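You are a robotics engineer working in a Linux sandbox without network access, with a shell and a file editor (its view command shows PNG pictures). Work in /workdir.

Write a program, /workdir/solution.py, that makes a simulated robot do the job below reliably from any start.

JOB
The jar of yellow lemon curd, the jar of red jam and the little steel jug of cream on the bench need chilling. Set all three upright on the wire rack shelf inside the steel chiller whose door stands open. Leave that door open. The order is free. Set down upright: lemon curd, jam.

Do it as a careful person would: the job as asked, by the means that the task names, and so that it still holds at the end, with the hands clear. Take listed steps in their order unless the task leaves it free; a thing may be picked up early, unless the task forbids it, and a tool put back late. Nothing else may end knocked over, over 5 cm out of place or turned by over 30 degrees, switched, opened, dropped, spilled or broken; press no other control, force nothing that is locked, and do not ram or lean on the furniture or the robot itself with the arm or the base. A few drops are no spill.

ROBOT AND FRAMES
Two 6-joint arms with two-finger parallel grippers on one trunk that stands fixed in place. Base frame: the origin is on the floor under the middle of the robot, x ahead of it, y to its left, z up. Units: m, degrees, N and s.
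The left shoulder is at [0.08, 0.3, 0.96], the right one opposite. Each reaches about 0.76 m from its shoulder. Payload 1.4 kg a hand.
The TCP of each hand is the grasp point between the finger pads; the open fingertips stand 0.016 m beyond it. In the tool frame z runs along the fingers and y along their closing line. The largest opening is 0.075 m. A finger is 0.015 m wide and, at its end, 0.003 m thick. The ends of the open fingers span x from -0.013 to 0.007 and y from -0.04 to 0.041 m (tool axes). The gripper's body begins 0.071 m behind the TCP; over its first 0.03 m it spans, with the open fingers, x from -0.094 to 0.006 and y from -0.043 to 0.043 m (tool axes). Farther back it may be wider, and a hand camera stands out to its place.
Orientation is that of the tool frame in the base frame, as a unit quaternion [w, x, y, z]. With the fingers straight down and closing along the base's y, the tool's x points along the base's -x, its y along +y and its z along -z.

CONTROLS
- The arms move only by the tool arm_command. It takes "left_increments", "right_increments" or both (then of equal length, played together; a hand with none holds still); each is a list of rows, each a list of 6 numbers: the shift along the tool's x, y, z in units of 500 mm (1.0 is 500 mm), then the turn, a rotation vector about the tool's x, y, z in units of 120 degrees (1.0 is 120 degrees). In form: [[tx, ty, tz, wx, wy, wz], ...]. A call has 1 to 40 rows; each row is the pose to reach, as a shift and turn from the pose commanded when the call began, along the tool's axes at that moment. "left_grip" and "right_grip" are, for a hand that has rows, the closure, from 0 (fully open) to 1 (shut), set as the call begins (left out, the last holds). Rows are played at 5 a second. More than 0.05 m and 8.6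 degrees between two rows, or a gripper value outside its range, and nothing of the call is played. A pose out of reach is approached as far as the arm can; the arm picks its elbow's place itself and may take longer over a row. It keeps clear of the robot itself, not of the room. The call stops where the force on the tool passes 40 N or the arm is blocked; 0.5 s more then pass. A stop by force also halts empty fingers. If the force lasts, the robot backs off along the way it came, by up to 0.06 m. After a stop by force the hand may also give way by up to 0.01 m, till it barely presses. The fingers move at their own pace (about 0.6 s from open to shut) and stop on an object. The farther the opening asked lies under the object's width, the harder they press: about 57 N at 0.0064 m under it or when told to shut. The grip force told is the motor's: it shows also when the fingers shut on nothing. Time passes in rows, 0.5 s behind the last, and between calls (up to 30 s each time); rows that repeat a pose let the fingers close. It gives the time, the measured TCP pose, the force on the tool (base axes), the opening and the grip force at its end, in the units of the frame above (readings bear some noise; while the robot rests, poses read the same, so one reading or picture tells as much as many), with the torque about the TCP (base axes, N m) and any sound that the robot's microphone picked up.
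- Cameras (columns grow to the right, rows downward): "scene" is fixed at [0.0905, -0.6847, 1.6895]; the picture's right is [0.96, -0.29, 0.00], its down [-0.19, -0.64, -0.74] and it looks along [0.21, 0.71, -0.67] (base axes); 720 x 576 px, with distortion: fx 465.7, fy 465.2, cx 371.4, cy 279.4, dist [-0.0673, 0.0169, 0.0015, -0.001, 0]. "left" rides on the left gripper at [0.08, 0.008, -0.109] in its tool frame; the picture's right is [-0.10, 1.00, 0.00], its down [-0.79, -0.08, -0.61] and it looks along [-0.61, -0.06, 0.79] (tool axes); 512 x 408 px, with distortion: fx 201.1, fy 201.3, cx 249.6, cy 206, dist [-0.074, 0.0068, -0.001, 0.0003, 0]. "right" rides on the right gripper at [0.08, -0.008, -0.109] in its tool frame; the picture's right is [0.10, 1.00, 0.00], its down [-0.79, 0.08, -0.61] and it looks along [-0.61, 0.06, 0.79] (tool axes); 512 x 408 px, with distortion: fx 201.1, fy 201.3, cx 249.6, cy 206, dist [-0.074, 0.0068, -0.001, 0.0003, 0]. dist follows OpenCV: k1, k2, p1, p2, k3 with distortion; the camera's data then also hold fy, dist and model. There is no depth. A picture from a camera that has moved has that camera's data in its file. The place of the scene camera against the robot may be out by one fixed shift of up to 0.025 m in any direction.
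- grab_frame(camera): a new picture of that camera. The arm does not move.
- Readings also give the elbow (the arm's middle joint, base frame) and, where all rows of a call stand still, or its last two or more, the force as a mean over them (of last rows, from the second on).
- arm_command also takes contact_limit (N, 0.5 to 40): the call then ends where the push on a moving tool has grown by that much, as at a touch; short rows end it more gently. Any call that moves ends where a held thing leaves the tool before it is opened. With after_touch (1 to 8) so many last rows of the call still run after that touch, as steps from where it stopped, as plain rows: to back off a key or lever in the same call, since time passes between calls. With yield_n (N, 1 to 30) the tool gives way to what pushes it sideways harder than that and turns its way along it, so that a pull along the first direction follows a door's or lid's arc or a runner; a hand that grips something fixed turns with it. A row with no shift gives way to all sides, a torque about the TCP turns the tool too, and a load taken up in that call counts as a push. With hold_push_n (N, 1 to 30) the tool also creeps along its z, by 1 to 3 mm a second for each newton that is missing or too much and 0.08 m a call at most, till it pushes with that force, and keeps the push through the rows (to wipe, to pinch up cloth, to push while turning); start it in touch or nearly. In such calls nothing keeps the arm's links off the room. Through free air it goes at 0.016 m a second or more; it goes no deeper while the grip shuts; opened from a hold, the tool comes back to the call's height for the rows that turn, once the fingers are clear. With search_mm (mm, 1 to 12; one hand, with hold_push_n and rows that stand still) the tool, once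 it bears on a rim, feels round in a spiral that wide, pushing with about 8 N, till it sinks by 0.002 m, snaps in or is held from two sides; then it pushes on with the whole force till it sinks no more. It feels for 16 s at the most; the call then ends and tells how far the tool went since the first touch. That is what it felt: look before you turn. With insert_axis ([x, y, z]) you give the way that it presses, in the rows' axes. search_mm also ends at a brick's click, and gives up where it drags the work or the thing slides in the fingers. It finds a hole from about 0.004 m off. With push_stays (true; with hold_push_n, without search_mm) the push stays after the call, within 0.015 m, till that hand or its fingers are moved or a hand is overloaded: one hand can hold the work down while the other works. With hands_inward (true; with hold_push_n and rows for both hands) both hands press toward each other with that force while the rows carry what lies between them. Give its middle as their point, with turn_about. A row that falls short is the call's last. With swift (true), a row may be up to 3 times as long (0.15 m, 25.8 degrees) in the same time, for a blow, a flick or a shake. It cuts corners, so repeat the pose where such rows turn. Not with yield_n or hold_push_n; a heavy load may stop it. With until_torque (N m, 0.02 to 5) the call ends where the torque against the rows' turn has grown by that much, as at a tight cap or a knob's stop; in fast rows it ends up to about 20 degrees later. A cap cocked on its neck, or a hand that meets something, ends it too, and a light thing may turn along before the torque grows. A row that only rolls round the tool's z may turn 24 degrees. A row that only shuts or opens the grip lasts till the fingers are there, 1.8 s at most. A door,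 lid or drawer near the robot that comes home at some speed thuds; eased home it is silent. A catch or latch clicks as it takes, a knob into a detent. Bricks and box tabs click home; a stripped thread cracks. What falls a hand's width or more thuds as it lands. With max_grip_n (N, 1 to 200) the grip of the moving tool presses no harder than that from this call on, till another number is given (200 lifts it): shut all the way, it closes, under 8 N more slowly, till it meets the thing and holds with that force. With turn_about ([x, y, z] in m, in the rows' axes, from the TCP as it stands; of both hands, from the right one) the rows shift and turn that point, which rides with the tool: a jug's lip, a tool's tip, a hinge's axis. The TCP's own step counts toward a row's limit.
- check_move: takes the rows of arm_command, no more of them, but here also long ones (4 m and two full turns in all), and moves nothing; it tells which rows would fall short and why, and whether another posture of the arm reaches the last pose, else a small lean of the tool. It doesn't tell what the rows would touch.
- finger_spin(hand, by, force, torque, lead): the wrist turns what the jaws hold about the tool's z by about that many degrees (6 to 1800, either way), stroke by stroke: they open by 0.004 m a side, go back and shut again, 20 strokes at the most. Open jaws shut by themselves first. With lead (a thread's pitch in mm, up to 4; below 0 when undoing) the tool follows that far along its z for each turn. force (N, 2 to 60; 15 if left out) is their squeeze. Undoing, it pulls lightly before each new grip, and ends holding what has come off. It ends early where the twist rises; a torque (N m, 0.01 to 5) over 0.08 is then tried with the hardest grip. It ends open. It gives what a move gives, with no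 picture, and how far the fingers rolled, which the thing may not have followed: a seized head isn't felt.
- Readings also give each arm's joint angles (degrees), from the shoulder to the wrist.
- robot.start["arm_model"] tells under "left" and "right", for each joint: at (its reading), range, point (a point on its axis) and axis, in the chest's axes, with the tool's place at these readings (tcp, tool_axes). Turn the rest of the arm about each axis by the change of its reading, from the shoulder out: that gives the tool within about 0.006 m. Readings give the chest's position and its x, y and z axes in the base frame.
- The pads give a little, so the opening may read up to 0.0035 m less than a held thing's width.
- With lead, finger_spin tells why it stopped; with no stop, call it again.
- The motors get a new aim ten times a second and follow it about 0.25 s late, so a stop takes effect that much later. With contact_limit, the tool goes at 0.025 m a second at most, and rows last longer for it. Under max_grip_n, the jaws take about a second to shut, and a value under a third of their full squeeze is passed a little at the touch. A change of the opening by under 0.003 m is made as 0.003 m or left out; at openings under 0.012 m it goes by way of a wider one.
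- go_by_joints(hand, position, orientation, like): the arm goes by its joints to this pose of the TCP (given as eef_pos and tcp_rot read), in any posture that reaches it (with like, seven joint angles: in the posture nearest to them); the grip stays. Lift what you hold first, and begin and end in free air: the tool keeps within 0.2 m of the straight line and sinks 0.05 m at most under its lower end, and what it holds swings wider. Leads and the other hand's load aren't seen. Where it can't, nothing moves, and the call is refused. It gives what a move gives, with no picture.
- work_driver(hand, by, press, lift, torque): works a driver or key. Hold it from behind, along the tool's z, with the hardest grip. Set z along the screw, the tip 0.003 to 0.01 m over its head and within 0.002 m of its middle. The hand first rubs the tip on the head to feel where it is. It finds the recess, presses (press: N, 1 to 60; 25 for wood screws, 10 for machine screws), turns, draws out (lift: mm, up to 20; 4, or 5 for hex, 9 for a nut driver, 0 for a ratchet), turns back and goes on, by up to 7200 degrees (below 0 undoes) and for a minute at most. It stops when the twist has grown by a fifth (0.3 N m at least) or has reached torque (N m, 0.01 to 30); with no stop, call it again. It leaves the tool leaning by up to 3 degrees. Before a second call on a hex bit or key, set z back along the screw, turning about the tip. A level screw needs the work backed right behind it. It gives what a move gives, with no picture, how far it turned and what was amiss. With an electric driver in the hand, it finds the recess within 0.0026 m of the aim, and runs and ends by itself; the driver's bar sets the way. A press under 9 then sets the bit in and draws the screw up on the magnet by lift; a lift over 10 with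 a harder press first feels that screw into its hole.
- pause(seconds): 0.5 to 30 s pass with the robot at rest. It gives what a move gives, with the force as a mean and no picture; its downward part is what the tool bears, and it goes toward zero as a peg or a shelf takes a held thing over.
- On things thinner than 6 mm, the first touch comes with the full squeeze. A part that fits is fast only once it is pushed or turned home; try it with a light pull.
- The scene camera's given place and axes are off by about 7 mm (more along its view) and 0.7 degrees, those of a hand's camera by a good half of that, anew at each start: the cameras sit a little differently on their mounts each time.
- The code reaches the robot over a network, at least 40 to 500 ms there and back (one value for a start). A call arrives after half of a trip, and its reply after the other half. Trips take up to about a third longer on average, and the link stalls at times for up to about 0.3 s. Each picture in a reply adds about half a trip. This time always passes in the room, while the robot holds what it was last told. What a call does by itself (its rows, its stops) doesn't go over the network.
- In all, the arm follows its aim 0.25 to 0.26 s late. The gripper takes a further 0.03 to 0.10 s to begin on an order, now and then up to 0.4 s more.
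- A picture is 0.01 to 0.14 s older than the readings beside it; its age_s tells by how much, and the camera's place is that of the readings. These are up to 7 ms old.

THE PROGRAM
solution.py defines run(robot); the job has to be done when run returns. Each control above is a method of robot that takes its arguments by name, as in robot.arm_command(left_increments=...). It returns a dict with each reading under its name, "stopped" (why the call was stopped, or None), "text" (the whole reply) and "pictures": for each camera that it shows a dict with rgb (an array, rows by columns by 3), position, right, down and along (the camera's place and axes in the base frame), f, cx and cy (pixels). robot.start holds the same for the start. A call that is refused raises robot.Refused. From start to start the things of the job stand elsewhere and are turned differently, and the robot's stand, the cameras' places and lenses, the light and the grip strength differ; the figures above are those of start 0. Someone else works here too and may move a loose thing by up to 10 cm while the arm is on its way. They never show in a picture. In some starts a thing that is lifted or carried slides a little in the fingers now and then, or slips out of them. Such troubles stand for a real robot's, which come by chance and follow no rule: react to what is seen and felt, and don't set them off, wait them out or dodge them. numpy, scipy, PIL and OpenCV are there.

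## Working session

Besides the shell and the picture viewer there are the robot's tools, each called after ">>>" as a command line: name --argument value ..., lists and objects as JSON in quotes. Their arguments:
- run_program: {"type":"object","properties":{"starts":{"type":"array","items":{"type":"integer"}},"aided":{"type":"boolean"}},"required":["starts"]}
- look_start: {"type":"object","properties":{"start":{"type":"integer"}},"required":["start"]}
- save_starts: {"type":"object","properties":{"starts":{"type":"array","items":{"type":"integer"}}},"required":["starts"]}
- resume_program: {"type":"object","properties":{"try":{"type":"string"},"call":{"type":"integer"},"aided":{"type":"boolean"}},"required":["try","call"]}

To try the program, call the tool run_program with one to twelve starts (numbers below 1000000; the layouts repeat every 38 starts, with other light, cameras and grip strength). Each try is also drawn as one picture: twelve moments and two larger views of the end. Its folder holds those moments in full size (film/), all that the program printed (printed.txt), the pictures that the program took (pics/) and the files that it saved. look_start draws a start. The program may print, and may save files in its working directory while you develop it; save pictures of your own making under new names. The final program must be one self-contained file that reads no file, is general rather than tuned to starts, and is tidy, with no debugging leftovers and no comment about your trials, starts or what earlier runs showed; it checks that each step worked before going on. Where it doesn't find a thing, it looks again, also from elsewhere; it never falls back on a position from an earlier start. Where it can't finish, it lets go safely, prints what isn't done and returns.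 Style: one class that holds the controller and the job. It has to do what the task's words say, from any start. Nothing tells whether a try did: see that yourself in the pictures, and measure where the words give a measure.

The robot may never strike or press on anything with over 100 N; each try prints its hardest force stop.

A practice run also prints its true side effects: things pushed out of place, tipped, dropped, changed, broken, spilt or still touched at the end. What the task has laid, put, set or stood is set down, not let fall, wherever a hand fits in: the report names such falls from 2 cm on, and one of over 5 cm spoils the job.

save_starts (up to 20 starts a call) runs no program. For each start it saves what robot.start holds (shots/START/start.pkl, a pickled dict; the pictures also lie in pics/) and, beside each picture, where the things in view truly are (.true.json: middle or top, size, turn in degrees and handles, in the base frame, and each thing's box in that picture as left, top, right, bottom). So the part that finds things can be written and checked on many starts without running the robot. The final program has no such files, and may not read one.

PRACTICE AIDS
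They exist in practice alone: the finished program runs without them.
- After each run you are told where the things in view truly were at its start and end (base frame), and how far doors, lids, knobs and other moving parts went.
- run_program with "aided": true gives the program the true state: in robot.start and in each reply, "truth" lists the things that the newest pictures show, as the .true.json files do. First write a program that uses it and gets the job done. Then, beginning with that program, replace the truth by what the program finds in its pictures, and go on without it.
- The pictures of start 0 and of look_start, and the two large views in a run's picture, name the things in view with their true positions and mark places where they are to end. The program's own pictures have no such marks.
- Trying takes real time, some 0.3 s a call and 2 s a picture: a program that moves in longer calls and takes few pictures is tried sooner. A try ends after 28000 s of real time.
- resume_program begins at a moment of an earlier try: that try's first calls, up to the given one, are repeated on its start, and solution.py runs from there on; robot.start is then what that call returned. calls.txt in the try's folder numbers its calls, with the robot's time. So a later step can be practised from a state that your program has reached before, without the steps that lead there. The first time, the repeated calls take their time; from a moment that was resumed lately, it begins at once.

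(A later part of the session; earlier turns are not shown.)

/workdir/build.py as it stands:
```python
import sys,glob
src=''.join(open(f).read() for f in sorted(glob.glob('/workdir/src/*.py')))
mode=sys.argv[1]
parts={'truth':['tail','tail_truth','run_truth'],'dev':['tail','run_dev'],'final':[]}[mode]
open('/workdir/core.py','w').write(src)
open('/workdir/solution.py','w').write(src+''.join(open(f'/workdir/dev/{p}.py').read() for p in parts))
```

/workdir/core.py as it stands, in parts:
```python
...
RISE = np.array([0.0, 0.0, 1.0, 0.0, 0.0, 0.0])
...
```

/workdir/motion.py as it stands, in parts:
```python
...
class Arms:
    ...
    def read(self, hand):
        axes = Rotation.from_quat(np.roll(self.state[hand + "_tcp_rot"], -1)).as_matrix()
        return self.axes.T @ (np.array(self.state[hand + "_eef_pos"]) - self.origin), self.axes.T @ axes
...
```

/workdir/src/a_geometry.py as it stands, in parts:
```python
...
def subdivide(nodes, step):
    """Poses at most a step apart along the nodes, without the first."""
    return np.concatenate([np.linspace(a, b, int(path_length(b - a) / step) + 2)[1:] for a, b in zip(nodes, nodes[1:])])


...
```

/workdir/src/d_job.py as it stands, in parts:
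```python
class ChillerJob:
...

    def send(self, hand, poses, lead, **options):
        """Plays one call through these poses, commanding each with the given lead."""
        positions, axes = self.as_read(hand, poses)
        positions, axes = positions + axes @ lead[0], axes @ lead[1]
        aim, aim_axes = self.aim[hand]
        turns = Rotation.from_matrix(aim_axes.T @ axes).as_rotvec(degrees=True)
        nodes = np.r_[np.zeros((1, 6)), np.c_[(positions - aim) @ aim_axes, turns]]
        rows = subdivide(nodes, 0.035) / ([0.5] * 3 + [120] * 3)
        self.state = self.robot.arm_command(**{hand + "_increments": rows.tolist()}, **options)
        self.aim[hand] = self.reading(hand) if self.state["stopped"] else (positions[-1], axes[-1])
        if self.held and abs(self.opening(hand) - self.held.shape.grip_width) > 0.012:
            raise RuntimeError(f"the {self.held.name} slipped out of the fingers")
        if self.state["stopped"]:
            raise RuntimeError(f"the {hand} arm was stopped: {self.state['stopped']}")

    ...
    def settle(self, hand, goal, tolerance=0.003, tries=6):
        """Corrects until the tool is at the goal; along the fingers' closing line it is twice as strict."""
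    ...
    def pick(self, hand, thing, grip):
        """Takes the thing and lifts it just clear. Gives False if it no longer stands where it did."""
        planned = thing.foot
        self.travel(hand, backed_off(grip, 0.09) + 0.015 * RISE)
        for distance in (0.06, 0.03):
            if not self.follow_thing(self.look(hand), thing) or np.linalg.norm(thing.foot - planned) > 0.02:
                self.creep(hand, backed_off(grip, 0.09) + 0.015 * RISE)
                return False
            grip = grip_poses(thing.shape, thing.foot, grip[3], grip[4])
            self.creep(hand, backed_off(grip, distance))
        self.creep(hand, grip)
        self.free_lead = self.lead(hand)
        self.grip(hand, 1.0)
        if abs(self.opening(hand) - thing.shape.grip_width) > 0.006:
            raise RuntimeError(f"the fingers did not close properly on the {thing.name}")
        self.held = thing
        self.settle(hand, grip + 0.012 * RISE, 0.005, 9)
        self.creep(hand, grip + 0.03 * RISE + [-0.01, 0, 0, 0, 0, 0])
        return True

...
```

>>> resume_program --try "010_start2" --call 44

```text
start 2: the program ran to its end; ended at 126 s after 65 calls; force stops 0; side effects: preserve is still touched; picture: runs/014_start2/film.png
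truly, at the start (base frame, m): little milk jug middle [0.449, -0.078, 0.93], turned -12.0 degrees; blast chiller shelf top [0.7, 0.19, 1.06], turned 90.0 degrees; lemon curd jar middle [0.474, 0.06, 0.957], turned -39.0 degrees; strawberry jam jar middle [0.467, -0.179, 0.957], turned 87.0 degrees; left dough roll middle [0.45, -0.295, 0.92], turned 90.0 degrees; small dough roll tray middle [0.45, -0.345, 0.906], turned -90.0 degrees; right dough roll middle [0.45, -0.395, 0.92], turned 90.0 degrees; blast chiller door middle [0.246, 0.419, 1.105], turned to 90.0 degrees (shut 0.0, open 100.0); spare lids drawer middle [0.574, 0.18, 0.711], slid to 0.0 (shut 0.0, open 0.42); dough prover door middle [0.548, -0.401, 1.106], turned to 0.0 degrees (shut 0.0, open 100.0); prover water dish middle [0.64, -0.49, 0.968], turned 90.0 degrees; bulk cupboard left door middle [0.428, -0.358, 0.501], turned to 0.0 degrees (shut 0.0, open 100.0)
truly, at the end (base frame, m): little milk jug middle [0.449, -0.078, 0.93], turned -12.0 degrees; blast chiller shelf top [0.7, 0.19, 1.06], turned 90.0 degrees; lemon curd jar middle [0.48, 0.138, 0.957], turned -38.0 degrees; strawberry jam jar middle [0.463, -0.182, 0.992], turned 88.0 degrees; left dough roll middle [0.45, -0.295, 0.92], turned 90.0 degrees; small dough roll tray middle [0.45, -0.345, 0.906], turned -90.0 degrees; dough prover door middle [0.548, -0.401, 1.106], turned to 0.0 degrees (shut 0.0, open 100.0); right dough roll middle [0.45, -0.395, 0.92], turned 90.0 degrees; blast chiller switch middle [0.525, 0.02, 1.346], turned to 0.0 degrees (shut 0.0, open 24.0); prover water dish middle [0.64, -0.49, 0.968], turned 90.0 degrees
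truly, parts that move: blast chiller door turns from 0 (shut) to 100 (open) degrees: 90 at the start, 90 to 90 on the way, 90 at the end; spare lids drawer slides from 0 (shut) to 420 (open) mm: 0 at the start, 0 to 0 on the way, 0 at the end; dough prover door turns from 0 (shut) to 100 (open) degrees: 0 at the start, 0 to 0 on the way, 0 at the end; bulk cupboard left door turns from 0 (shut) to 100 (open) degrees: 0 at the start, 0 to 0 on the way, 0 at the end; blast chiller switch turns from 0 (shut) to 24 (open) degrees: 0 at the start, 0 to 0 on the way, 0 at the end
7  8  6  6  5  
rows 2
3  3  -2  0  4  -1  -2  2  0  -2  4  -3  0  2  0  -3  4  -5  1  1  0  -2  6  -5  0  2  0  -2  6  -7  
rows 1
1  2  0  -2  5  -6  0  2  0  -2  4  -7  2  2  -1  -3  10  -6  0  3  0  -2  3  -6  1  3  0  -2  5  -7
```

```bash
cd /workdir && cat > solution.py <<'E'
import numpy as np
from scipy.spatial.transform import Rotation as Ro
def run(robot):
    def rd(s): return np.array(s['left_eef_pos']),Ro.from_quat(np.roll(s['left_tcp_rot'],-1)).as_matrix()
    def cmd(rows): return robot.arm_command(left_increments=[[r[0]/500,r[1]/500,r[2]/500,r[3]/120,r[4]/120,r[5]/120] for r in rows])
    for i in range(2): s=cmd([[-7,-1.5,-1,0,-.8,-1.3]])
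    print(s['stopped'])
    aim,R=rd(s); home=aim.copy(); R0=R.copy()
    for step,n,still in ((7,1,0),(3,1,0),(7,1,1),(7,3,0),(14,1,0),(7,1,3)):
        print('\nstep',step,'rows',n,'still',still,end=': ')
        for i in range(int(130/step/n)+1):
            d=np.array([0,0,-step/1e3]); loc=R.T@d*1e3
            rows=[[*(loc*(k+1)),0,0,0] for k in range(n)]; rows+=[rows[-1]]*still
            s=cmd(rows); aim=aim+n*d; lag=np.linalg.norm(aim-rd(s)[0])*1e3
            if s['stopped']: print('STOP lag',round(lag),s['stopped'][:45],end=''); aim,R=rd(s); break
            if lag>45: print(round(lag),end=' ')
        loc=R.T@(home-aim)*1e3; rv=Ro.from_matrix(R.T@R0).as_rotvec(degrees=True)
        s=cmd([[*(loc*k/10),*(rv*k/10)] for k in range(1,11)]); aim,R=home.copy(),R0.copy()
        if s['stopped']: print('back stop'); aim,R=rd(s)
E
```

```text
(no output)
```

>>> resume_program --try "010_start2" --call 44

```text
start 2: the program ran to its end; ended at 205 s after 126 calls; force stops 0; side effects: preserve is still touched; picture: runs/015_start2/film.png
truly, at the start (base frame, m): little milk jug middle [0.449, -0.078, 0.93], turned -12.0 degrees; blast chiller shelf top [0.7, 0.19, 1.06], turned 90.0 degrees; lemon curd jar middle [0.474, 0.06, 0.957], turned -39.0 degrees; strawberry jam jar middle [0.467, -0.179, 0.957], turned 87.0 degrees; left dough roll middle [0.45, -0.295, 0.92], turned 90.0 degrees; small dough roll tray middle [0.45, -0.345, 0.906], turned -90.0 degrees; right dough roll middle [0.45, -0.395, 0.92], turned 90.0 degrees; blast chiller door middle [0.246, 0.419, 1.105], turned to 90.0 degrees (shut 0.0, open 100.0); spare lids drawer middle [0.574, 0.18, 0.711], slid to 0.0 (shut 0.0, open 0.42); dough prover door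 middle [0.548, -0.401, 1.106], turned to 0.0 degrees (shut 0.0, open 100.0); prover water dish middle [0.64, -0.49, 0.968], turned 90.0 degrees; bulk cupboard left door middle [0.428, -0.358, 0.501], turned to 0.0 degrees (shut 0.0, open 100.0)
truly, at the end (base frame, m): little milk jug middle [0.449, -0.078, 0.93], turned -12.0 degrees; blast chiller shelf top [0.7, 0.19, 1.06], turned 90.0 degrees; lemon curd jar middle [0.48, 0.138, 0.957], turned -38.0 degrees; strawberry jam jar middle [0.463, -0.181, 0.961], turned 86.0 degrees; left dough roll middle [0.45, -0.295, 0.92], turned 90.0 degrees; small dough roll tray middle [0.45, -0.345, 0.906], turned -90.0 degrees; right dough roll middle [0.45, -0.395, 0.92], turned 90.0 degrees; dough prover door middle [0.548, -0.401, 1.106], turned to 0.0 degrees (shut 0.0, open 100.0); prover water dish middle [0.64, -0.49, 0.968], turned 90.0 degrees; blast chiller switch middle [0.525, 0.02, 1.346], turned to 0.0 degrees (shut 0.0, open 24.0)
truly, parts that move: blast chiller door turns from 0 (shut) to 100 (open) degrees: 90 at the start, 90 to 90 on the way, 90 at the end; spare lids drawer slides from 0 (shut) to 420 (open) mm: 0 at the start, 0 to 0 on the way, 0 at the end; dough prover door turns from 0 (shut) to 100 (open) degrees: 0 at the start, 0 to 0 on the way, 0 at the end; bulk cupboard left door turns from 0 (shut) to 100 (open) degrees: 0 at the start, 0 to 0 on the way, 0 at the end; blast chiller switch turns from 0 (shut) to 24 (open) degrees: 0 at the start, 0 to 0 on the way, 0 at the end
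stopped in row 1 (left hand): the arm was blocked; the commanded pose is now the measured one

step 7 rows 1 still 0: 48 55 62 69 77 84 91 97 104 112 118 125 131 
step 3 rows 1 still 0: 46 49 52 55 58 62 65 68 71 74 77 80 83 86 89 92 95 98 101 104 107 110 113 116 119 122 125 128 131 
step 7 rows 1 still 1: 48 55 62 69 76 83 90 97 105 112 119 126 132 
step 7 rows 3 still 0: 62 83 105 125 146 
step 14 rows 1 still 0: 55 69 83 97 111 125 139 
step 7 rows 1 still 3: 49 55 62 69 76 83 90 97 104 111 118 125 132
```

```bash
cd /workdir
python - <<'E'
d=open('src/d_job.py').read()
d=d.replace('''        rows = subdivide(nodes, 0.035) / ([0.5] * 3 + [120] * 3)
        self.state = self.robot.arm_command(**{hand + "_increments": rows.tolist()}, **options)
''','''        rows = (subdivide(nodes, 0.035) / ([0.5] * 3 + [120] * 3)).tolist()
        self.state = self.robot.arm_command(**{hand + "_increments": rows + rows[-1:]})
''')
d=d.replace('''        if self.state["stopped"]:
            raise RuntimeError(f"the {hand} arm was stopped''','''        if self.state["stopped"] and again and "blocked" in self.state["stopped"]:
            self.send(hand, poses[-1:], lead, again=False)
        elif self.state["stopped"]:
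            raise RuntimeError(f"the {hand} arm was stopped''')
d=d.replace("def send(self, hand, poses, lead, **options):","def send(self, hand, poses, lead, again=True):")
d=d.replace("self.settle(hand, grip + 0.012 * RISE, 0.005, 9)","self.settle(hand, grip + 0.015 * RISE, 0.005, 10)")
open('src/d_job.py','w').write(d)
E
python build.py truth
```

```text
(no output)
```

>>> run_program --starts '[1,2,4,5,7,8,9,10]' --aided true

```text
start 1: the program ran to its end; ended at 65 s after 43 calls; force stops 0; side effects: preserve is still touched; picture: runs/016_start1/film.png
truly, at the start (base frame, m): little milk jug middle [0.508, -0.013, 0.93], turned 41.0 degrees; lemon curd jar middle [0.51, 0.17, 0.957], turned 59.0 degrees; strawberry jam jar middle [0.544, -0.117, 0.957], turned 165.0 degrees; small dough roll tray middle [0.5, -0.293, 0.906], turned -90.0 degrees; right dough roll middle [0.5, -0.343, 0.92], turned 90.0 degrees; left dough roll middle [0.5, -0.243, 0.92], turned 90.0 degrees; spare lids drawer middle [0.624, 0.33, 0.711], slid to 0.0 (shut 0.0, open 0.42); blast chiller door middle [0.296, 0.569, 1.105], turned to 90.0 degrees (shut 0.0, open 100.0); dough prover door middle [0.598, -0.251, 1.106], turned to 0.0 degrees (shut 0.0, open 100.0); water jug middle [0.536, -0.597, 0.965], turned -130.0 degrees; prover water dish middle [0.69, -0.34, 0.968], turned 90.0 degrees; bulk cupboard left door middle [0.478, -0.208, 0.501], turned to 0.0 degrees (shut 0.0, open 100.0)
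truly, at the end (base frame, m): little milk jug middle [0.508, -0.013, 0.93], turned 41.0 degrees; blast chiller shelf top [0.75, 0.34, 1.06], turned 90.0 degrees; lemon curd jar middle [0.515, 0.215, 1.102], turned 63.0 degrees; strawberry jam jar middle [0.544, -0.117, 0.957], turned 165.0 degrees; blast chiller switch middle [0.575, 0.17, 1.346], turned to 0.0 degrees (shut 0.0, open 24.0); left dough roll middle [0.5, -0.243, 0.92], turned 90.0 degrees; small dough roll tray middle [0.5, -0.293, 0.906], turned -90.0 degrees; right dough roll middle [0.5, -0.343, 0.92], turned 90.0 degrees; dough prover door middle [0.598, -0.251, 1.106], turned to 0.0 degrees (shut 0.0, open 100.0); blast chiller door middle [0.296, 0.569, 1.105], turned to 90.0 degrees (shut 0.0, open 100.0)
truly, parts that move: spare lids drawer slides from 0 (shut) to 420 (open) mm: 0 at the start, 0 to 0 on the way, 0 at the end; blast chiller door turns from 0 (shut) to 100 (open) degrees: 90 at the start, 90 to 90 on the way, 90 at the end; dough prover door turns from 0 (shut) to 100 (open) degrees: 0 at the start, 0 to 0 on the way, 0 at the end; bulk cupboard left door turns from 0 (shut) to 100 (open) degrees: 0 at the start, 0 to 0 on the way, 0 at the end; blast chiller switch turns from 0 (shut) to 24 (open) degrees: 0 at the start, 0 to 0 on the way, 0 at the end
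 look survey left True [ 22.  -2. -13.]
 look survey right True [14. -5. -8.]
PLAN t=20 lemon curd left risk 0.01 grip [-0.07  -0.17   1.006  0.     2.   ] -> [ 0.072 -0.125  1.167  0.     2.   ]
  held [-2. -3. -7.] tilt 2 w 0.063
  TEXT 62.8 stopped in row 4 (left hand): the arm was blocked; the commanded pose is now the measured one [-0.061 -0.126  1.16  -0.03   4.444  0.254] ['stopped in row 4 (left hand): the arm was blocked; the commanded pose is now the measured one']
  TEXT 62.8 stopped in row 4 (left hand): the arm was blocked; the commanded pose is now the measured one [-0.061 -0.126  1.16  -0.03   4.444  0.254] ['stopped in row 4 (left hand): the arm was blocked; the commanded pose is now the measured one']
FAILED the left arm was stopped: stopped in row 4 (left hand): the arm was blocked; the commanded pose is now the measured one 62.8 -1.7, 2.0]
right_wrist_torque: [-0.05, -0.02, -0.01]
right_gripper_width: 0.075
right_grip_force: 0.2
right_joint angles: [-10.2, -48.3, 0.0, 119.3, 64.1, 59.5, -26.9]
right_elbow: [-0.1139, -0.2691, 1.1361]
left joints allow a turn about the tool's z of: [120.0, -110.0]
chest position: [0.0002, 0.0001, 0.9601]
chest axes: [[1.0, 0.0, -0.0001], [0.0, 1.0, -0.0001], [0.0001, 0.0001, 1.0]]
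stops so far: 2
stopped in row 4 (left hand): the arm was blocked; the commanded pose is now the measured one
  held [-4.  1. -9.] tilt 2 w 0.063
  held [281. 477.  75.] tilt 2 w 0.075
END {'lemon curd': False, 'jam': False, 'jug': False}

start 2: the program ran to its end; ended at 91 s after 60 calls; force stops 0; side effects: preserve is still touched; picture: runs/016_start2/film.png
truly, at the start (base frame, m): little milk jug middle [0.449, -0.078, 0.93], turned -12.0 degrees; blast chiller shelf top [0.7, 0.19, 1.06], turned 90.0 degrees; lemon curd jar middle [0.474, 0.06, 0.957], turned -39.0 degrees; strawberry jam jar middle [0.467, -0.179, 0.957], turned 87.0 degrees; left dough roll middle [0.45, -0.295, 0.92], turned 90.0 degrees; small dough roll tray middle [0.45, -0.345, 0.906], turned -90.0 degrees; right dough roll middle [0.45, -0.395, 0.92], turned 90.0 degrees; blast chiller door middle [0.246, 0.419, 1.105], turned to 90.0 degrees (shut 0.0, open 100.0); spare lids drawer middle [0.574, 0.18, 0.711], slid to 0.0 (shut 0.0, open 0.42); dough prover door middle [0.548, -0.401, 1.106], turned to 0.0 degrees (shut 0.0, open 100.0); prover water dish middle [0.64, -0.49, 0.968], turned 90.0 degrees; bulk cupboard left door middle [0.428, -0.358, 0.501], turned to 0.0 degrees (shut 0.0, open 100.0)
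truly, at the end (base frame, m): little milk jug middle [0.449, -0.078, 0.93], turned -12.0 degrees; blast chiller shelf top [0.7, 0.19, 1.06], turned 90.0 degrees; lemon curd jar middle [0.608, 0.19, 1.119], turned -53.0 degrees; strawberry jam jar middle [0.467, -0.179, 0.957], turned 87.0 degrees; blast chiller switch middle [0.525, 0.02, 1.346], turned to 0.0 degrees (shut 0.0, open 24.0); left dough roll middle [0.45, -0.295, 0.92], turned 90.0 degrees; small dough roll tray middle [0.45, -0.345, 0.906], turned -90.0 degrees; right dough roll middle [0.45, -0.395, 0.92], turned 90.0 degrees; dough prover door middle [0.548, -0.401, 1.106], turned to 0.0 degrees (shut 0.0, open 100.0); blast chiller door middle [0.246, 0.419, 1.105], turned to 90.0 degrees (shut 0.0, open 100.0)
truly, parts that move: blast chiller door turns from 0 (shut) to 100 (open) degrees: 90 at the start, 90 to 90 on the way, 90 at the end; spare lids drawer slides from 0 (shut) to 420 (open) mm: 0 at the start, 0 to 0 on the way, 0 at the end; dough prover door turns from 0 (shut) to 100 (open) degrees: 0 at the start, 0 to 0 on the way, 0 at the end; bulk cupboard left door turns from 0 (shut) to 100 (open) degrees: 0 at the start, 0 to 0 on the way, 0 at the end; mint leaves drawer slides from 0 (shut) to 115 (open) mm: 0 at the start, 0 to 0 on the way, 0 at the end; blast chiller switch turns from 0 (shut) to 24 (open) degrees: 0 at the start, 0 to 0 on the way, 0 at the end
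 look survey left True [  2.  -5. -11.]
 look survey right True [-0.  1. 10.]
PLAN t=22 lemon curd left risk 0.03 grip [-0.056 -0.13   1.006  0.     6.   ] -> [  0.072   0.      1.167 -12.      2.   ]
 look pick left True [ 8.  4. -1.]
  held [2. 1. 3.] tilt 2 w 0.0633
  TEXT 88.9 stopped in row 3 (left hand): the arm was blocked; the commanded pose is now the measured one [  0.073  -0.      1.164 -11.739   2.424   0.104] ['stopped in row 3 (left hand): the arm was blocked; the commanded pose is now the measured one']
  TEXT 88.9 stopped in row 3 (left hand): the arm was blocked; the commanded pose is now the measured one [  0.073  -0.      1.164 -11.739   2.424   0.104] ['stopped in row 3 (left hand): the arm was blocked; the commanded pose is now the measured one']
FAILED the left arm was stopped: stopped in row 3 (left hand): the arm was blocked; the commanded pose is now the measured one 88.9 ]
right_wrist_torque: [-0.03, -0.04, 0.01]
right_gripper_width: 0.075
right_grip_force: 0.2
right_joint angles: [-13.5, -49.4, 0.0, 119.8, 62.8, 62.8, -23.0]
right_elbow: [-0.115, -0.258, 1.1319]
left joints allow a turn about the tool's z of: [120.0, -110.0]
chest position: [0.0001, 0.0, 0.9601]
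chest axes: [[1.0, 0.0, 0.0], [0.0, 1.0, 0.0], [0.0, 0.0, 1.0]]
head pan, tilt: [13.3, 40.1]
stops so far: 2
stopped in row 3 (left hand): the arm was blocked; the commanded pose is now the measured one
 look end left False [0. 0. 0.]
  held [5. 0. 5.] tilt 4 w 0.0633
  held [376. 466.  79.] tilt 4 w 0.075
END {'lemon curd': False, 'jam': False, 'jug': False}

start 4: the program ran to its end; ended at 74 s after 50 calls; force stops 0; side effects: preserve on the floor; preserve was dropped, not set down; picture: runs/016_start4/film.png
truly, at the start (base frame, m): little milk jug middle [0.352, 0.096, 0.93], turned -178.0 degrees; lemon curd jar middle [0.365, 0.223, 0.957], turned 59.0 degrees; strawberry jam jar middle [0.363, -0.052, 0.957], turned -164.0 degrees; blast chiller door middle [0.146, 0.419, 1.105], turned to 90.0 degrees (shut 0.0, open 100.0); dough prover door middle [0.448, -0.401, 1.106], turned to 0.0 degrees (shut 0.0, open 100.0); right dough roll middle [0.35, -0.268, 0.92], turned 90.0 degrees; small dough roll tray middle [0.35, -0.218, 0.906], turned -90.0 degrees; prover water dish middle [0.54, -0.49, 0.968], turned 90.0 degrees; water jug middle [0.386, -0.747, 0.965], turned -130.0 degrees; left dough roll middle [0.35, -0.168, 0.92], turned 90.0 degrees; spare lids drawer middle [0.474, 0.18, 0.711], slid to 0.0 (shut 0.0, open 0.42); blast chiller switch middle [0.425, 0.02, 1.346], turned to 0.0 degrees (shut 0.0, open 24.0)
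truly, at the end (base frame, m): little milk jug middle [0.352, 0.096, 0.93], turned -178.0 degrees; blast chiller shelf top [0.6, 0.19, 1.06], turned 90.0 degrees; lemon curd jar middle [0.365, 0.236, 0.957], turned 47.0 degrees; blast chiller switch middle [0.425, 0.02, 1.346], turned to 0.0 degrees (shut 0.0, open 24.0); right dough roll middle [0.35, -0.268, 0.92], turned 90.0 degrees; small dough roll tray middle [0.35, -0.218, 0.906], turned -90.0 degrees; left dough roll middle [0.35, -0.168, 0.92], turned 90.0 degrees; dough prover door middle [0.448, -0.401, 1.106], turned to 0.0 degrees (shut 0.0, open 100.0); blast chiller door middle [0.146, 0.419, 1.105], turned to 90.0 degrees (shut 0.0, open 100.0); mint leaves drawer middle [0.078, 0.389, 1.462], slid to 0.0 (shut 0.0, open 0.115); prover water dish middle [0.54, -0.49, 0.968], turned 90.0 degrees; silver pearls drawer middle [0.078, 0.389, 1.522], slid to 0.0 (shut 0.0, open 0.115)
truly, parts that move: blast chiller door turns from 0 (shut) to 100 (open) degrees: 90 at the start, 90 to 90 on the way, 90 at the end; dough prover door turns from 0 (shut) to 100 (open) degrees: 0 at the start, 0 to 0 on the way, 0 at the end; spare lids drawer slides from 0 (shut) to 420 (open) mm: 0 at the start, 0 to 0 on the way, 0 at the end; blast chiller switch turns from 0 (shut) to 24 (open) degrees: 0 at the start, 0 to 0 on the way, 0 at the end; mint leaves drawer slides from 0 (shut) to 115 (open) mm: 0 at the start, 0 to 0 on the way, 0 at the end; dough prover switch turns from 0 (shut) to 24 (open) degrees: 0 at the start, 0 to 0 on the way, 0 at the end; silver pearls drawer slides from 0 (shut) to 115 (open) mm: 0 at the start, 0 to 0 on the way, 0 at the end
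PLAN t=20 jam left risk 0.10 grip [ -0.067  -0.242   1.006 -12.      6.   ] -> [  0.072   0.      1.167 -15.      2.   ]
 look pick left True [ -0.   0. -10.]
  TEXT 72.5 stopped in row 4 (left hand): the held thing left the tool; the commanded pose is now the measured one [ -0.088  -0.062   1.297 -71.794   1.702   5.951] ['stopped in row 4 (left hand): the held thing left the tool; the commanded pose is now the measured one']
FAILED the jam slipped out of the fingers 72.5  0.2]
right_wrist_torque: [0.03, 0.01, 0.05]
right_gripper_width: 0.0749
right_grip_force: 0.0
right_joint angles: [-5.2, -50.7, 0.0, 120.4, 61.5, 66.9, -19.5]
right_elbow: [-0.1241, -0.2831, 1.127]
left joints allow a turn about the tool's z of: [110.0, -130.0]
chest position: [0.0002, -0.0, 0.9602]
chest axes: [[1.0, 0.0, -0.0001], [0.0, 1.0, 0.0001], [0.0001, -0.0001, 1.0]]
heard: thud, thud
stopped in row 4 (left hand): the held thing left the tool; the commanded pose is now the measured one
 look end left True [-3.  5.  8.]
  held [-136.  114. -925.] tilt 114 w 0.0
  held [ 181.  599. -980.] tilt 3 w 0.0749
END {'lemon curd': False, 'jam': False, 'jug': False}

start 5: the program ran to its end; ended at 339 s after 232 calls; force stops 0; side effects: none; picture: runs/016_start5/film.png
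truly, at the start (base frame, m): little milk jug middle [0.351, 0.058, 0.93], turned -89.0 degrees; lemon curd jar middle [0.368, 0.216, 0.957], turned 115.0 degrees; strawberry jam jar middle [0.364, -0.062, 0.957], turned -2.0 degrees; blast chiller door middle [0.146, 0.419, 1.105], turned to 90.0 degrees (shut 0.0, open 100.0); dough prover door middle [0.448, -0.401, 1.106], turned to 0.0 degrees (shut 0.0, open 100.0); right dough roll middle [0.35, -0.283, 0.92], turned 90.0 degrees; small dough roll tray middle [0.35, -0.233, 0.906], turned -90.0 degrees; left dough roll middle [0.35, -0.183, 0.92], turned 90.0 degrees; water jug middle [0.386, -0.747, 0.965], turned -130.0 degrees; spare lids drawer middle [0.474, 0.18, 0.711], slid to 0.0 (shut 0.0, open 0.42); blast chiller switch middle [0.425, 0.02, 1.346], turned to 0.0 degrees (shut 0.0, open 24.0)
truly, at the end (base frame, m): little milk jug middle [0.497, 0.066, 1.09], turned -171.0 degrees; lemon curd jar middle [0.51, 0.309, 1.117], turned 156.0 degrees; strawberry jam jar middle [0.51, 0.187, 1.117], turned -3.0 degrees; blast chiller door middle [0.146, 0.425, 1.105], turned to 91.5 degrees (shut 0.0, open 100.0); right dough roll middle [0.35, -0.283, 0.92], turned 90.0 degrees; left dough roll middle [0.35, -0.183, 0.92], turned 90.0 degrees; small dough roll tray middle [0.35, -0.233, 0.906], turned -90.0 degrees; dough prover door middle [0.448, -0.401, 1.106], turned to 0.0 degrees (shut 0.0, open 100.0); blast chiller switch middle [0.425, 0.02, 1.346], turned to 0.0 degrees (shut 0.0, open 24.0); prover water dish middle [0.54, -0.49, 0.968], turned 90.0 degrees; mint leaves drawer middle [0.078, 0.389, 1.462], slid to 0.0 (shut 0.0, open 0.115); spare lids drawer middle [0.474, 0.18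, 0.711], slid to 0.0 (shut 0.0, open 0.42)
truly, parts that move: blast chiller door turns from 0 (shut) to 100 (open) degrees: 90 at the start, 90 to 91.5 on the way, 91.5 at the end; dough prover door turns from 0 (shut) to 100 (open) degrees: 0 at the start, 0 to 0 on the way, 0 at the end; spare lids drawer slides from 0 (shut) to 420 (open) mm: 0 at the start, 0 to 0 on the way, 0 at the end; blast chiller switch turns from 0 (shut) to 24 (open) degrees: 0 at the start, 0 to 0 on the way, 0 at the end; mint leaves drawer slides from 0 (shut) to 115 (open) mm: 0 at the start, 0 to 0 on the way, 0 at the end; dough prover switch turns from 0 (shut) to 24 (open) degrees: 0 at the start, 0 to 0 on the way, 0 at the end
 look survey right True [ -3.  -4. -13.]
PLAN t=22 jam left risk 0.10 grip [ -0.066  -0.252   1.006 -18.      6.   ] -> [  0.072   0.      1.167 -15.      2.   ]
  held [ 4.  2. -2.] tilt 5 w 0.0632
  differs jam [ 8. -3. -1.] tilt 0
PLAN t=123 lemon curd left risk 0.02 grip [ -0.062   0.026   1.006 -24.      6.   ] -> [0.072 0.125 1.167 0.    2.   ]
  differs lemon curd [-11. -28.   0.] tilt 0
PLAN t=137 lemon curd left risk 0.02 grip [ -0.073  -0.002   1.006 -36.      6.   ] -> [0.072 0.125 1.167 0.    2.   ]
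  held [ 1.  0. -4.] tilt 3 w 0.0632
  differs lemon curd [ 8. -6. -1.] tilt 0
PLAN t=203 jug right risk 0.34 grip [-0.081 -0.126  0.941 66.    45.   ] -> [-0.084 -0.122  0.941 24.    45.   ]
 look pick right True [ 4. -9. -2.]
  held [ 7. -1. -4.] tilt 3 w 0.0456
PLAN t=267 jug right risk 0.03 grip [-0.079 -0.123  0.938 42.    11.   ] -> [ 0.067 -0.125  1.098  0.    14.   ]
 look put right True [-5.  6.  5.]
  held [ 6. -1.  2.] tilt 2 w 0.0482
END {'lemon curd': np.True_, 'jam': np.True_, 'jug': np.True_}

start 7: the program ran to its end; ended at 152 s after 90 calls; force stops 0; side effects: none; picture: runs/016_start7/film.png
truly, at the start (base frame, m): little milk jug middle [0.518, 0.098, 0.93], turned -113.0 degrees; lemon curd jar middle [0.539, 0.218, 0.957], turned -72.0 degrees; strawberry jam jar middle [0.527, -0.034, 0.957], turned 0.0 degrees; small dough roll tray middle [0.5, -0.2, 0.906], turned -90.0 degrees; left dough roll middle [0.5, -0.15, 0.92], turned 90.0 degrees; spare lids drawer middle [0.624, 0.33, 0.711], slid to 0.0 (shut 0.0, open 0.42); blast chiller door middle [0.296, 0.569, 1.105], turned to 90.0 degrees (shut 0.0, open 100.0); dough prover door middle [0.598, -0.251, 1.106], turned to 0.0 degrees (shut 0.0, open 100.0); water jug middle [0.536, -0.597, 0.965], turned -130.0 degrees; bulk cupboard left door middle [0.478, -0.208, 0.501], turned to 0.0 degrees (shut 0.0, open 100.0)
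truly, at the end (base frame, m): little milk jug middle [0.518, 0.098, 0.93], turned -113.0 degrees; blast chiller shelf top [0.75, 0.34, 1.06], turned 90.0 degrees; lemon curd jar middle [0.533, 0.218, 0.957], turned -73.0 degrees; strawberry jam jar middle [0.662, 0.214, 1.117], turned -1.0 degrees; blast chiller switch middle [0.575, 0.17, 1.346], turned to 0.0 degrees (shut 0.0, open 24.0); right dough roll middle [0.5, -0.25, 0.92], turned 90.0 degrees; small dough roll tray middle [0.5, -0.2, 0.906], turned -90.0 degrees; left dough roll middle [0.5, -0.15, 0.92], turned 90.0 degrees; dough prover door middle [0.598, -0.251, 1.106], turned to 0.0 degrees (shut 0.0, open 100.0); spare lids drawer middle [0.624, 0.33, 0.711], slid to 0.0 (shut 0.0, open 0.42); blast chiller door middle [0.296, 0.569, 1.105], turned to 90.0 degrees (shut 0.0, open 100.0)
truly, parts that move: spare lids drawer slides from 0 (shut) to 420 (open) mm: 0 at the start, 0 to 0 on the way, 0 at the end; blast chiller door turns from 0 (shut) to 100 (open) degrees: 90 at the start, 90 to 90 on the way, 90 at the end; dough prover door turns from 0 (shut) to 100 (open) degrees: 0 at the start, 0 to 0 on the way, 0 at the end; bulk cupboard left door turns from 0 (shut) to 100 (open) degrees: 0 at the start, 0 to 0 on the way, 0 at the end; blast chiller switch turns from 0 (shut) to 24 (open) degrees: 0 at the start, 0 to 0 on the way, 0 at the end
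 look survey left True [ 0. -8.  3.]
 look survey right True [ 4. -9.  4.]
PLAN t=22 jam left risk 0.01 grip [-0.053 -0.374  1.006  0.     6.   ] -> [ 0.072 -0.125  1.167  0.     2.   ]
  held [ 4. -1. -1.] tilt 3 w 0.0632
  differs jam [10. -1. -1.] tilt 0
PLAN t=115 lemon curd left risk 0.01 grip [-0.041 -0.122  1.006  0.     6.   ] -> [0.072 0.125 1.167 0.    2.   ]
  TEXT 149.2 stopped in row 3 (left hand): the held thing left the tool; the commanded pose is now the measured one [-0.043 -0.123  1.087 -0.096 -2.601 -2.256] ['stopped in row 3 (left hand): the held thing left the tool; the commanded pose is now the measured one']
FAILED the lemon curd slipped out of the fingers 149.2 ight_contact_force: [-0.6, 0.1, -0.3]
right_wrist_torque: [-0.01, -0.01, -0.03]
right_gripper_width: 0.075
right_grip_force: 0.0
right_joint angles: [-8.0, -48.7, 0.0, 120.0, 63.8, 61.3, -25.9]
right_elbow: [-0.116, -0.275, 1.134]
left joints allow a turn about the tool's z of: [110.0, -110.0]
chest position: [-0.0, 0.0001, 0.9601]
chest axes: [[1.0, 0.0, 0.0], [0.0, 1.0, 0.0], [0.0, 0.0, 1.0]]
stopped in row 3 (left hand): the held thing left the tool; the commanded pose is now the measured one
  held [ -4.   1. -79.] tilt 0 w 0.0
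  held [305. 478. -76.] tilt 0 w 0.075
END {'lemon curd': False, 'jam': np.True_, 'jug': False}

start 8: the program ran to its end; ended at 58 s after 40 calls; force stops 0; side effects: none; picture: runs/016_start8/film.png
truly, at the start (base frame, m): little milk jug middle [0.346, 0.01, 0.93], turned 103.0 degrees; lemon curd jar middle [0.346, 0.146, 0.957], turned 83.0 degrees; strawberry jam jar middle [0.35, -0.099, 0.957], turned -151.0 degrees; blast chiller door middle [0.146, 0.419, 1.105], turned to 90.0 degrees (shut 0.0, open 100.0); right dough roll middle [0.35, -0.315, 0.92], turned 90.0 degrees; dough prover door middle [0.448, -0.401, 1.106], turned to 0.0 degrees (shut 0.0, open 100.0); small dough roll tray middle [0.35, -0.265, 0.906], turned -90.0 degrees; left dough roll middle [0.35, -0.215, 0.92], turned 90.0 degrees; prover water dish middle [0.54, -0.49, 0.968], turned 90.0 degrees; water jug middle [0.386, -0.747, 0.965], turned -130.0 degrees; spare lids drawer middle [0.474, 0.18, 0.711], slid to 0.0 (shut 0.0, open 0.42); dough prover switch middle [0.455, -0.56, 1.346], turned to 0.0 degrees (shut 0.0, open 24.0); blast chiller switch middle [0.425, 0.02, 1.346], turned to 0.0 degrees (shut 0.0, open 24.0)
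truly, at the end (base frame, m): little milk jug middle [0.346, 0.01, 0.93], turned 103.0 degrees; lemon curd jar middle [0.346, 0.146, 0.957], turned 83.0 degrees; strawberry jam jar middle [0.349, -0.096, 0.957], turned -152.0 degrees; left dough roll middle [0.35, -0.215, 0.92], turned 90.0 degrees; right dough roll middle [0.35, -0.315, 0.92], turned 90.0 degrees; small dough roll tray middle [0.35, -0.265, 0.906], turned -90.0 degrees; dough prover door middle [0.448, -0.401, 1.106], turned to 0.0 degrees (shut 0.0, open 100.0); blast chiller switch middle [0.425, 0.02, 1.346], turned to 0.0 degrees (shut 0.0, open 24.0); prover water dish middle [0.54, -0.49, 0.968], turned 90.0 degrees
truly, parts that move: blast chiller door turns from 0 (shut) to 100 (open) degrees: 90 at the start, 90 to 90 on the way, 90 at the end; dough prover door turns from 0 (shut) to 100 (open) degrees: 0 at the start, 0 to 0 on the way, 0 at the end; spare lids drawer slides from 0 (shut) to 420 (open) mm: 0 at the start, 0 to 0 on the way, 0 at the end; dough prover switch turns from 0 (shut) to 24 (open) degrees: 0 at the start, 0 to 0 on the way, 0 at the end; blast chiller switch turns from 0 (shut) to 24 (open) degrees: 0 at the start, 0 to 0 on the way, 0 at the end; mint leaves drawer slides from 0 (shut) to 115 (open) mm: 0 at the start, 0 to 0 on the way, 0 at the end
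 look survey left True [ -3.   0. -10.]
PLAN t=21 jam left risk 0.11 grip [ -0.08   -0.289   1.006 -24.      6.   ] -> [  0.072   0.      1.167 -18.      2.   ]
 look pick left True [6. 3. 1.]
  TEXT 55.7 stopped in row 3 (left hand): the held thing left the tool; the commanded pose is now the measured one [ -0.082  -0.29    1.074 -23.544  -0.351  -5.893] ['stopped in row 3 (left hand): the held thing left the tool; the commanded pose is now the measured one']
FAILED the jam slipped out of the fingers 55.7 4]
right_contact_force: [0.2, -1.5, -0.1]
right_wrist_torque: [-0.01, 0.05, 0.03]
right_gripper_width: 0.0749
right_grip_force: 0.1
right_joint angles: [-4.2, -50.9, 0.0, 121.0, 61.3, 67.5, -18.8]
right_elbow: [-0.1239, -0.2871, 1.126]
left joints allow a turn about the tool's z of: [120.0, -110.0]
chest position: [0.0, -0.0, 0.96]
chest axes: [[1.0, 0.0, 0.0], [0.0, 1.0, 0.0], [0.0, 0.0, 1.0]]
stopped in row 3 (left hand): the held thing left the tool; the commanded pose is now the measured one
  held [  0.   5. -69.] tilt 0 w 0.0
  held [120. 163. -77.] tilt 0 w 0.0749
END {'lemon curd': False, 'jam': False, 'jug': False}

start 9: the program ran to its end; ended at 59 s after 34 calls; force stops 0; side effects: none; picture: runs/016_start9/film.png
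truly, at the start (base frame, m): little milk jug middle [0.454, 0.147, 0.93], turned -136.0 degrees; lemon curd jar middle [0.487, 0.255, 0.957], turned 18.0 degrees; strawberry jam jar middle [0.478, 0.032, 0.957], turned 16.0 degrees; right dough roll middle [0.45, -0.215, 0.92], turned 90.0 degrees; small dough roll tray middle [0.45, -0.165, 0.906], turned -90.0 degrees; left dough roll middle [0.45, -0.115, 0.92], turned 90.0 degrees; blast chiller door middle [0.246, 0.469, 1.105], turned to 90.0 degrees (shut 0.0, open 100.0); spare lids drawer middle [0.574, 0.23, 0.711], slid to 0.0 (shut 0.0, open 0.42); dough prover door middle [0.548, -0.351, 1.106], turned to 0.0 degrees (shut 0.0, open 100.0); prover water dish middle [0.64, -0.44, 0.968], turned 90.0 degrees; bulk cupboard left door middle [0.428, -0.308, 0.501], turned to 0.0 degrees (shut 0.0, open 100.0); water jug middle [0.486, -0.697, 0.965], turned -130.0 degrees
truly, at the end (base frame, m): little milk jug middle [0.454, 0.147, 0.93], turned -136.0 degrees; blast chiller shelf top [0.7, 0.24, 1.06], turned 90.0 degrees; lemon curd jar middle [0.487, 0.255, 0.957], turned 18.0 degrees; strawberry jam jar middle [0.472, 0.035, 0.957], turned 11.0 degrees; left dough roll middle [0.45, -0.115, 0.92], turned 90.0 degrees; small dough roll tray middle [0.45, -0.165, 0.906], turned -90.0 degrees; right dough roll middle [0.45, -0.215, 0.92], turned 90.0 degrees; blast chiller switch middle [0.525, 0.07, 1.346], turned to 0.0 degrees (shut 0.0, open 24.0); dough prover door middle [0.548, -0.351, 1.106], turned to 0.0 degrees (shut 0.0, open 100.0); spare lids drawer middle [0.574, 0.23, 0.711], slid to 0.0 (shut 0.0, open 0.42)
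truly, parts that move: blast chiller door turns from 0 (shut) to 100 (open) degrees: 90 at the start, 90 to 90 on the way, 90 at the end; spare lids drawer slides from 0 (shut) to 420 (open) mm: 0 at the start, 0 to 0 on the way, 0 at the end; dough prover door turns from 0 (shut) to 100 (open) degrees: 0 at the start, 0 to 0 on the way, 0 at the end; bulk cupboard left door turns from 0 (shut) to 100 (open) degrees: 0 at the start, 0 to 0 on the way, 0 at the end; mint leaves drawer slides from 0 (shut) to 115 (open) mm: 0 at the start, 0 to 0 on the way, 0 at the end; blast chiller switch turns from 0 (shut) to 24 (open) degrees: 0 at the start, 0 to 0 on the way, 0 at the end
 look survey left True [-12.  -8.  -3.]
 look survey right True [ -4. -12.  -1.]
PLAN t=22 jam left risk 0.01 grip [-0.052 -0.208  1.006  0.     6.   ] -> [ 0.072 -0.125  1.167  0.     2.   ]
  TEXT 56.1 stopped in row 3 (left hand): the held thing left the tool; the commanded pose is now the measured one [-0.05  -0.208  1.051  0.227  1.826 -3.807] ['stopped in row 3 (left hand): the held thing left the tool; the commanded pose is now the measured one']
FAILED the jam slipped out of the fingers 56.1 ght_contact_force: [0.2, 0.0, -0.7]
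right_wrist_torque: [0.01, 0.03, -0.02]
right_gripper_width: 0.075
right_grip_force: 0.0
right_joint angles: [-3.6, -51.1, 0.0, 120.6, 61.4, 67.9, -18.3]
right_elbow: [-0.1251, -0.2881, 1.126]
left joints allow a turn about the tool's z of: [120.0, -110.0]
chest position: [-0.0001, -0.0001, 0.96]
chest axes: [[1.0, 0.0, 0.0], [0.0, 1.0, 0.0], [0.0, 0.0, 1.0]]
stopped in row 3 (left hand): the held thing left the tool; the commanded pose is now the measured one
  held [ -9.   3. -44.] tilt 0 w 0.0
  held [241. 297. -74.] tilt 0 w 0.075
END {'lemon curd': False, 'jam': False, 'jug': False}

start 10: the program ran to its end; ended at 118 s after 93 calls; force stops 0; side effects: preserve is still touched; picture: runs/016_start10/film.png
truly, at the start (base frame, m): little milk jug middle [0.467, 0.035, 0.93], turned -34.0 degrees; lemon curd jar middle [0.479, 0.175, 0.957], turned -44.0 degrees; strawberry jam jar middle [0.437, -0.198, 0.957], turned -82.0 degrees; left dough roll middle [0.45, -0.32, 0.92], turned 90.0 degrees; small dough roll tray middle [0.45, -0.37, 0.906], turned -90.0 degrees; right dough roll middle [0.45, -0.42, 0.92], turned 90.0 degrees; blast chiller door middle [0.246, 0.519, 1.105], turned to 90.0 degrees (shut 0.0, open 100.0); spare lids drawer middle [0.574, 0.28, 0.711], slid to 0.0 (shut 0.0, open 0.42); dough prover door middle [0.548, -0.301, 1.106], turned to 0.0 degrees (shut 0.0, open 100.0); prover water dish middle [0.64, -0.39, 0.968], turned 90.0 degrees; water jug middle [0.486, -0.647, 0.965], turned -130.0 degrees; bulk cupboard left door middle [0.428, -0.258, 0.501], turned to 0.0 degrees (shut 0.0, open 100.0)
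truly, at the end (base frame, m): little milk jug middle [0.467, 0.035, 0.93], turned -34.0 degrees; lemon curd jar middle [0.608, 0.411, 1.117], turned -44.0 degrees; strawberry jam jar middle [0.435, -0.194, 0.958], turned -83.0 degrees; left dough roll middle [0.45, -0.32, 0.92], turned 90.0 degrees; dough prover door middle [0.548, -0.301, 1.106], turned to 0.0 degrees (shut 0.0, open 100.0); small dough roll tray middle [0.45, -0.37, 0.906], turned -90.0 degrees; right dough roll middle [0.45, -0.42, 0.92], turned 90.0 degrees; prover water dish middle [0.64, -0.39, 0.968], turned 90.0 degrees; dough prover switch middle [0.555, -0.46, 1.346], turned to 0.0 degrees (shut 0.0, open 24.0); water jug middle [0.486, -0.647, 0.965], turned -130.0 degrees
truly, parts that move: blast chiller door turns from 0 (shut) to 100 (open) degrees: 90 at the start, 90 to 90 on the way, 90 at the end; spare lids drawer slides from 0 (shut) to 420 (open) mm: 0 at the start, 0 to 0 on the way, 0 at the end; dough prover door turns from 0 (shut) to 100 (open) degrees: 0 at the start, 0 to 0 on the way, 0 at the end; bulk cupboard left door turns from 0 (shut) to 100 (open) degrees: 0 at the start, 0 to 0 on the way, 0 at the end; blast chiller switch turns from 0 (shut) to 24 (open) degrees: 0 at the start, 0 to 0 on the way, 0 at the end; mint leaves drawer slides from 0 (shut) to 115 (open) mm: 0 at the start, 0 to 0 on the way, 0 at the end; dough prover switch turns from 0 (shut) to 24 (open) degrees: 0 at the start, 0 to 0 on the way, 0 at the end
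 look survey left True [ -9. -15.  -7.]
 look survey right True [-14. -11.  10.]
PLAN t=18 lemon curd left risk 0.01 grip [-0.051 -0.115  1.006  0.     6.   ] -> [0.072 0.125 1.167 0.    2.   ]
 look pick left True [ 8.  4. -2.]
 look put left False [0. 0. 0.]
  held [ 0. -5. -2.] tilt 5 w 0.0631
PLAN t=85 jam left risk 0.01 grip [ -0.093  -0.488   1.006 -24.      6.   ] -> [ 0.072 -0.125  1.167  0.     2.   ]
  TEXT 116.8 stopped in row 4 (left hand): the arm was blocked; the commanded pose is now the measured one [ -0.095  -0.485   1.008 -24.142   7.756   1.407] ['stopped in row 4 (left hand): the arm was blocked; the commanded pose is now the measured one']
  TEXT 116.8 stopped in row 4 (left hand): the arm was blocked; the commanded pose is now the measured one [ -0.095  -0.485   1.008 -24.142   7.756   1.407] ['stopped in row 4 (left hand): the arm was blocked; the commanded pose is now the measured one']
FAILED the left arm was stopped: stopped in row 4 (left hand): the arm was blocked; the commanded pose is now the measured one 116.8 ntact_force: [-0.4, 0.8, -0.3]
right_wrist_torque: [0.01, -0.01, 0.0]
right_gripper_width: 0.075
right_grip_force: 0.1
right_joint angles: [-7.7, -49.4, 0.0, 119.7, 63.2, 62.1, -23.9]
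right_elbow: [-0.119, -0.2759, 1.1321]
left joints allow a turn about the tool's z of: [120.0, -110.0]
chest position: [-0.0001, 0.0001, 0.96]
chest axes: [[1.0, 0.0, 0.0], [0.0, 1.0, 0.0], [0.0, 0.0, 1.0]]
stops so far: 2
stopped in row 4 (left hand): the arm was blocked; the commanded pose is now the measured one
  held [-0.  1.  2.] tilt 2 w 0.0634
  held [211.  68. -87.] tilt 2 w 0.075
END {'lemon curd': np.True_, 'jam': False, 'jug': False}
```

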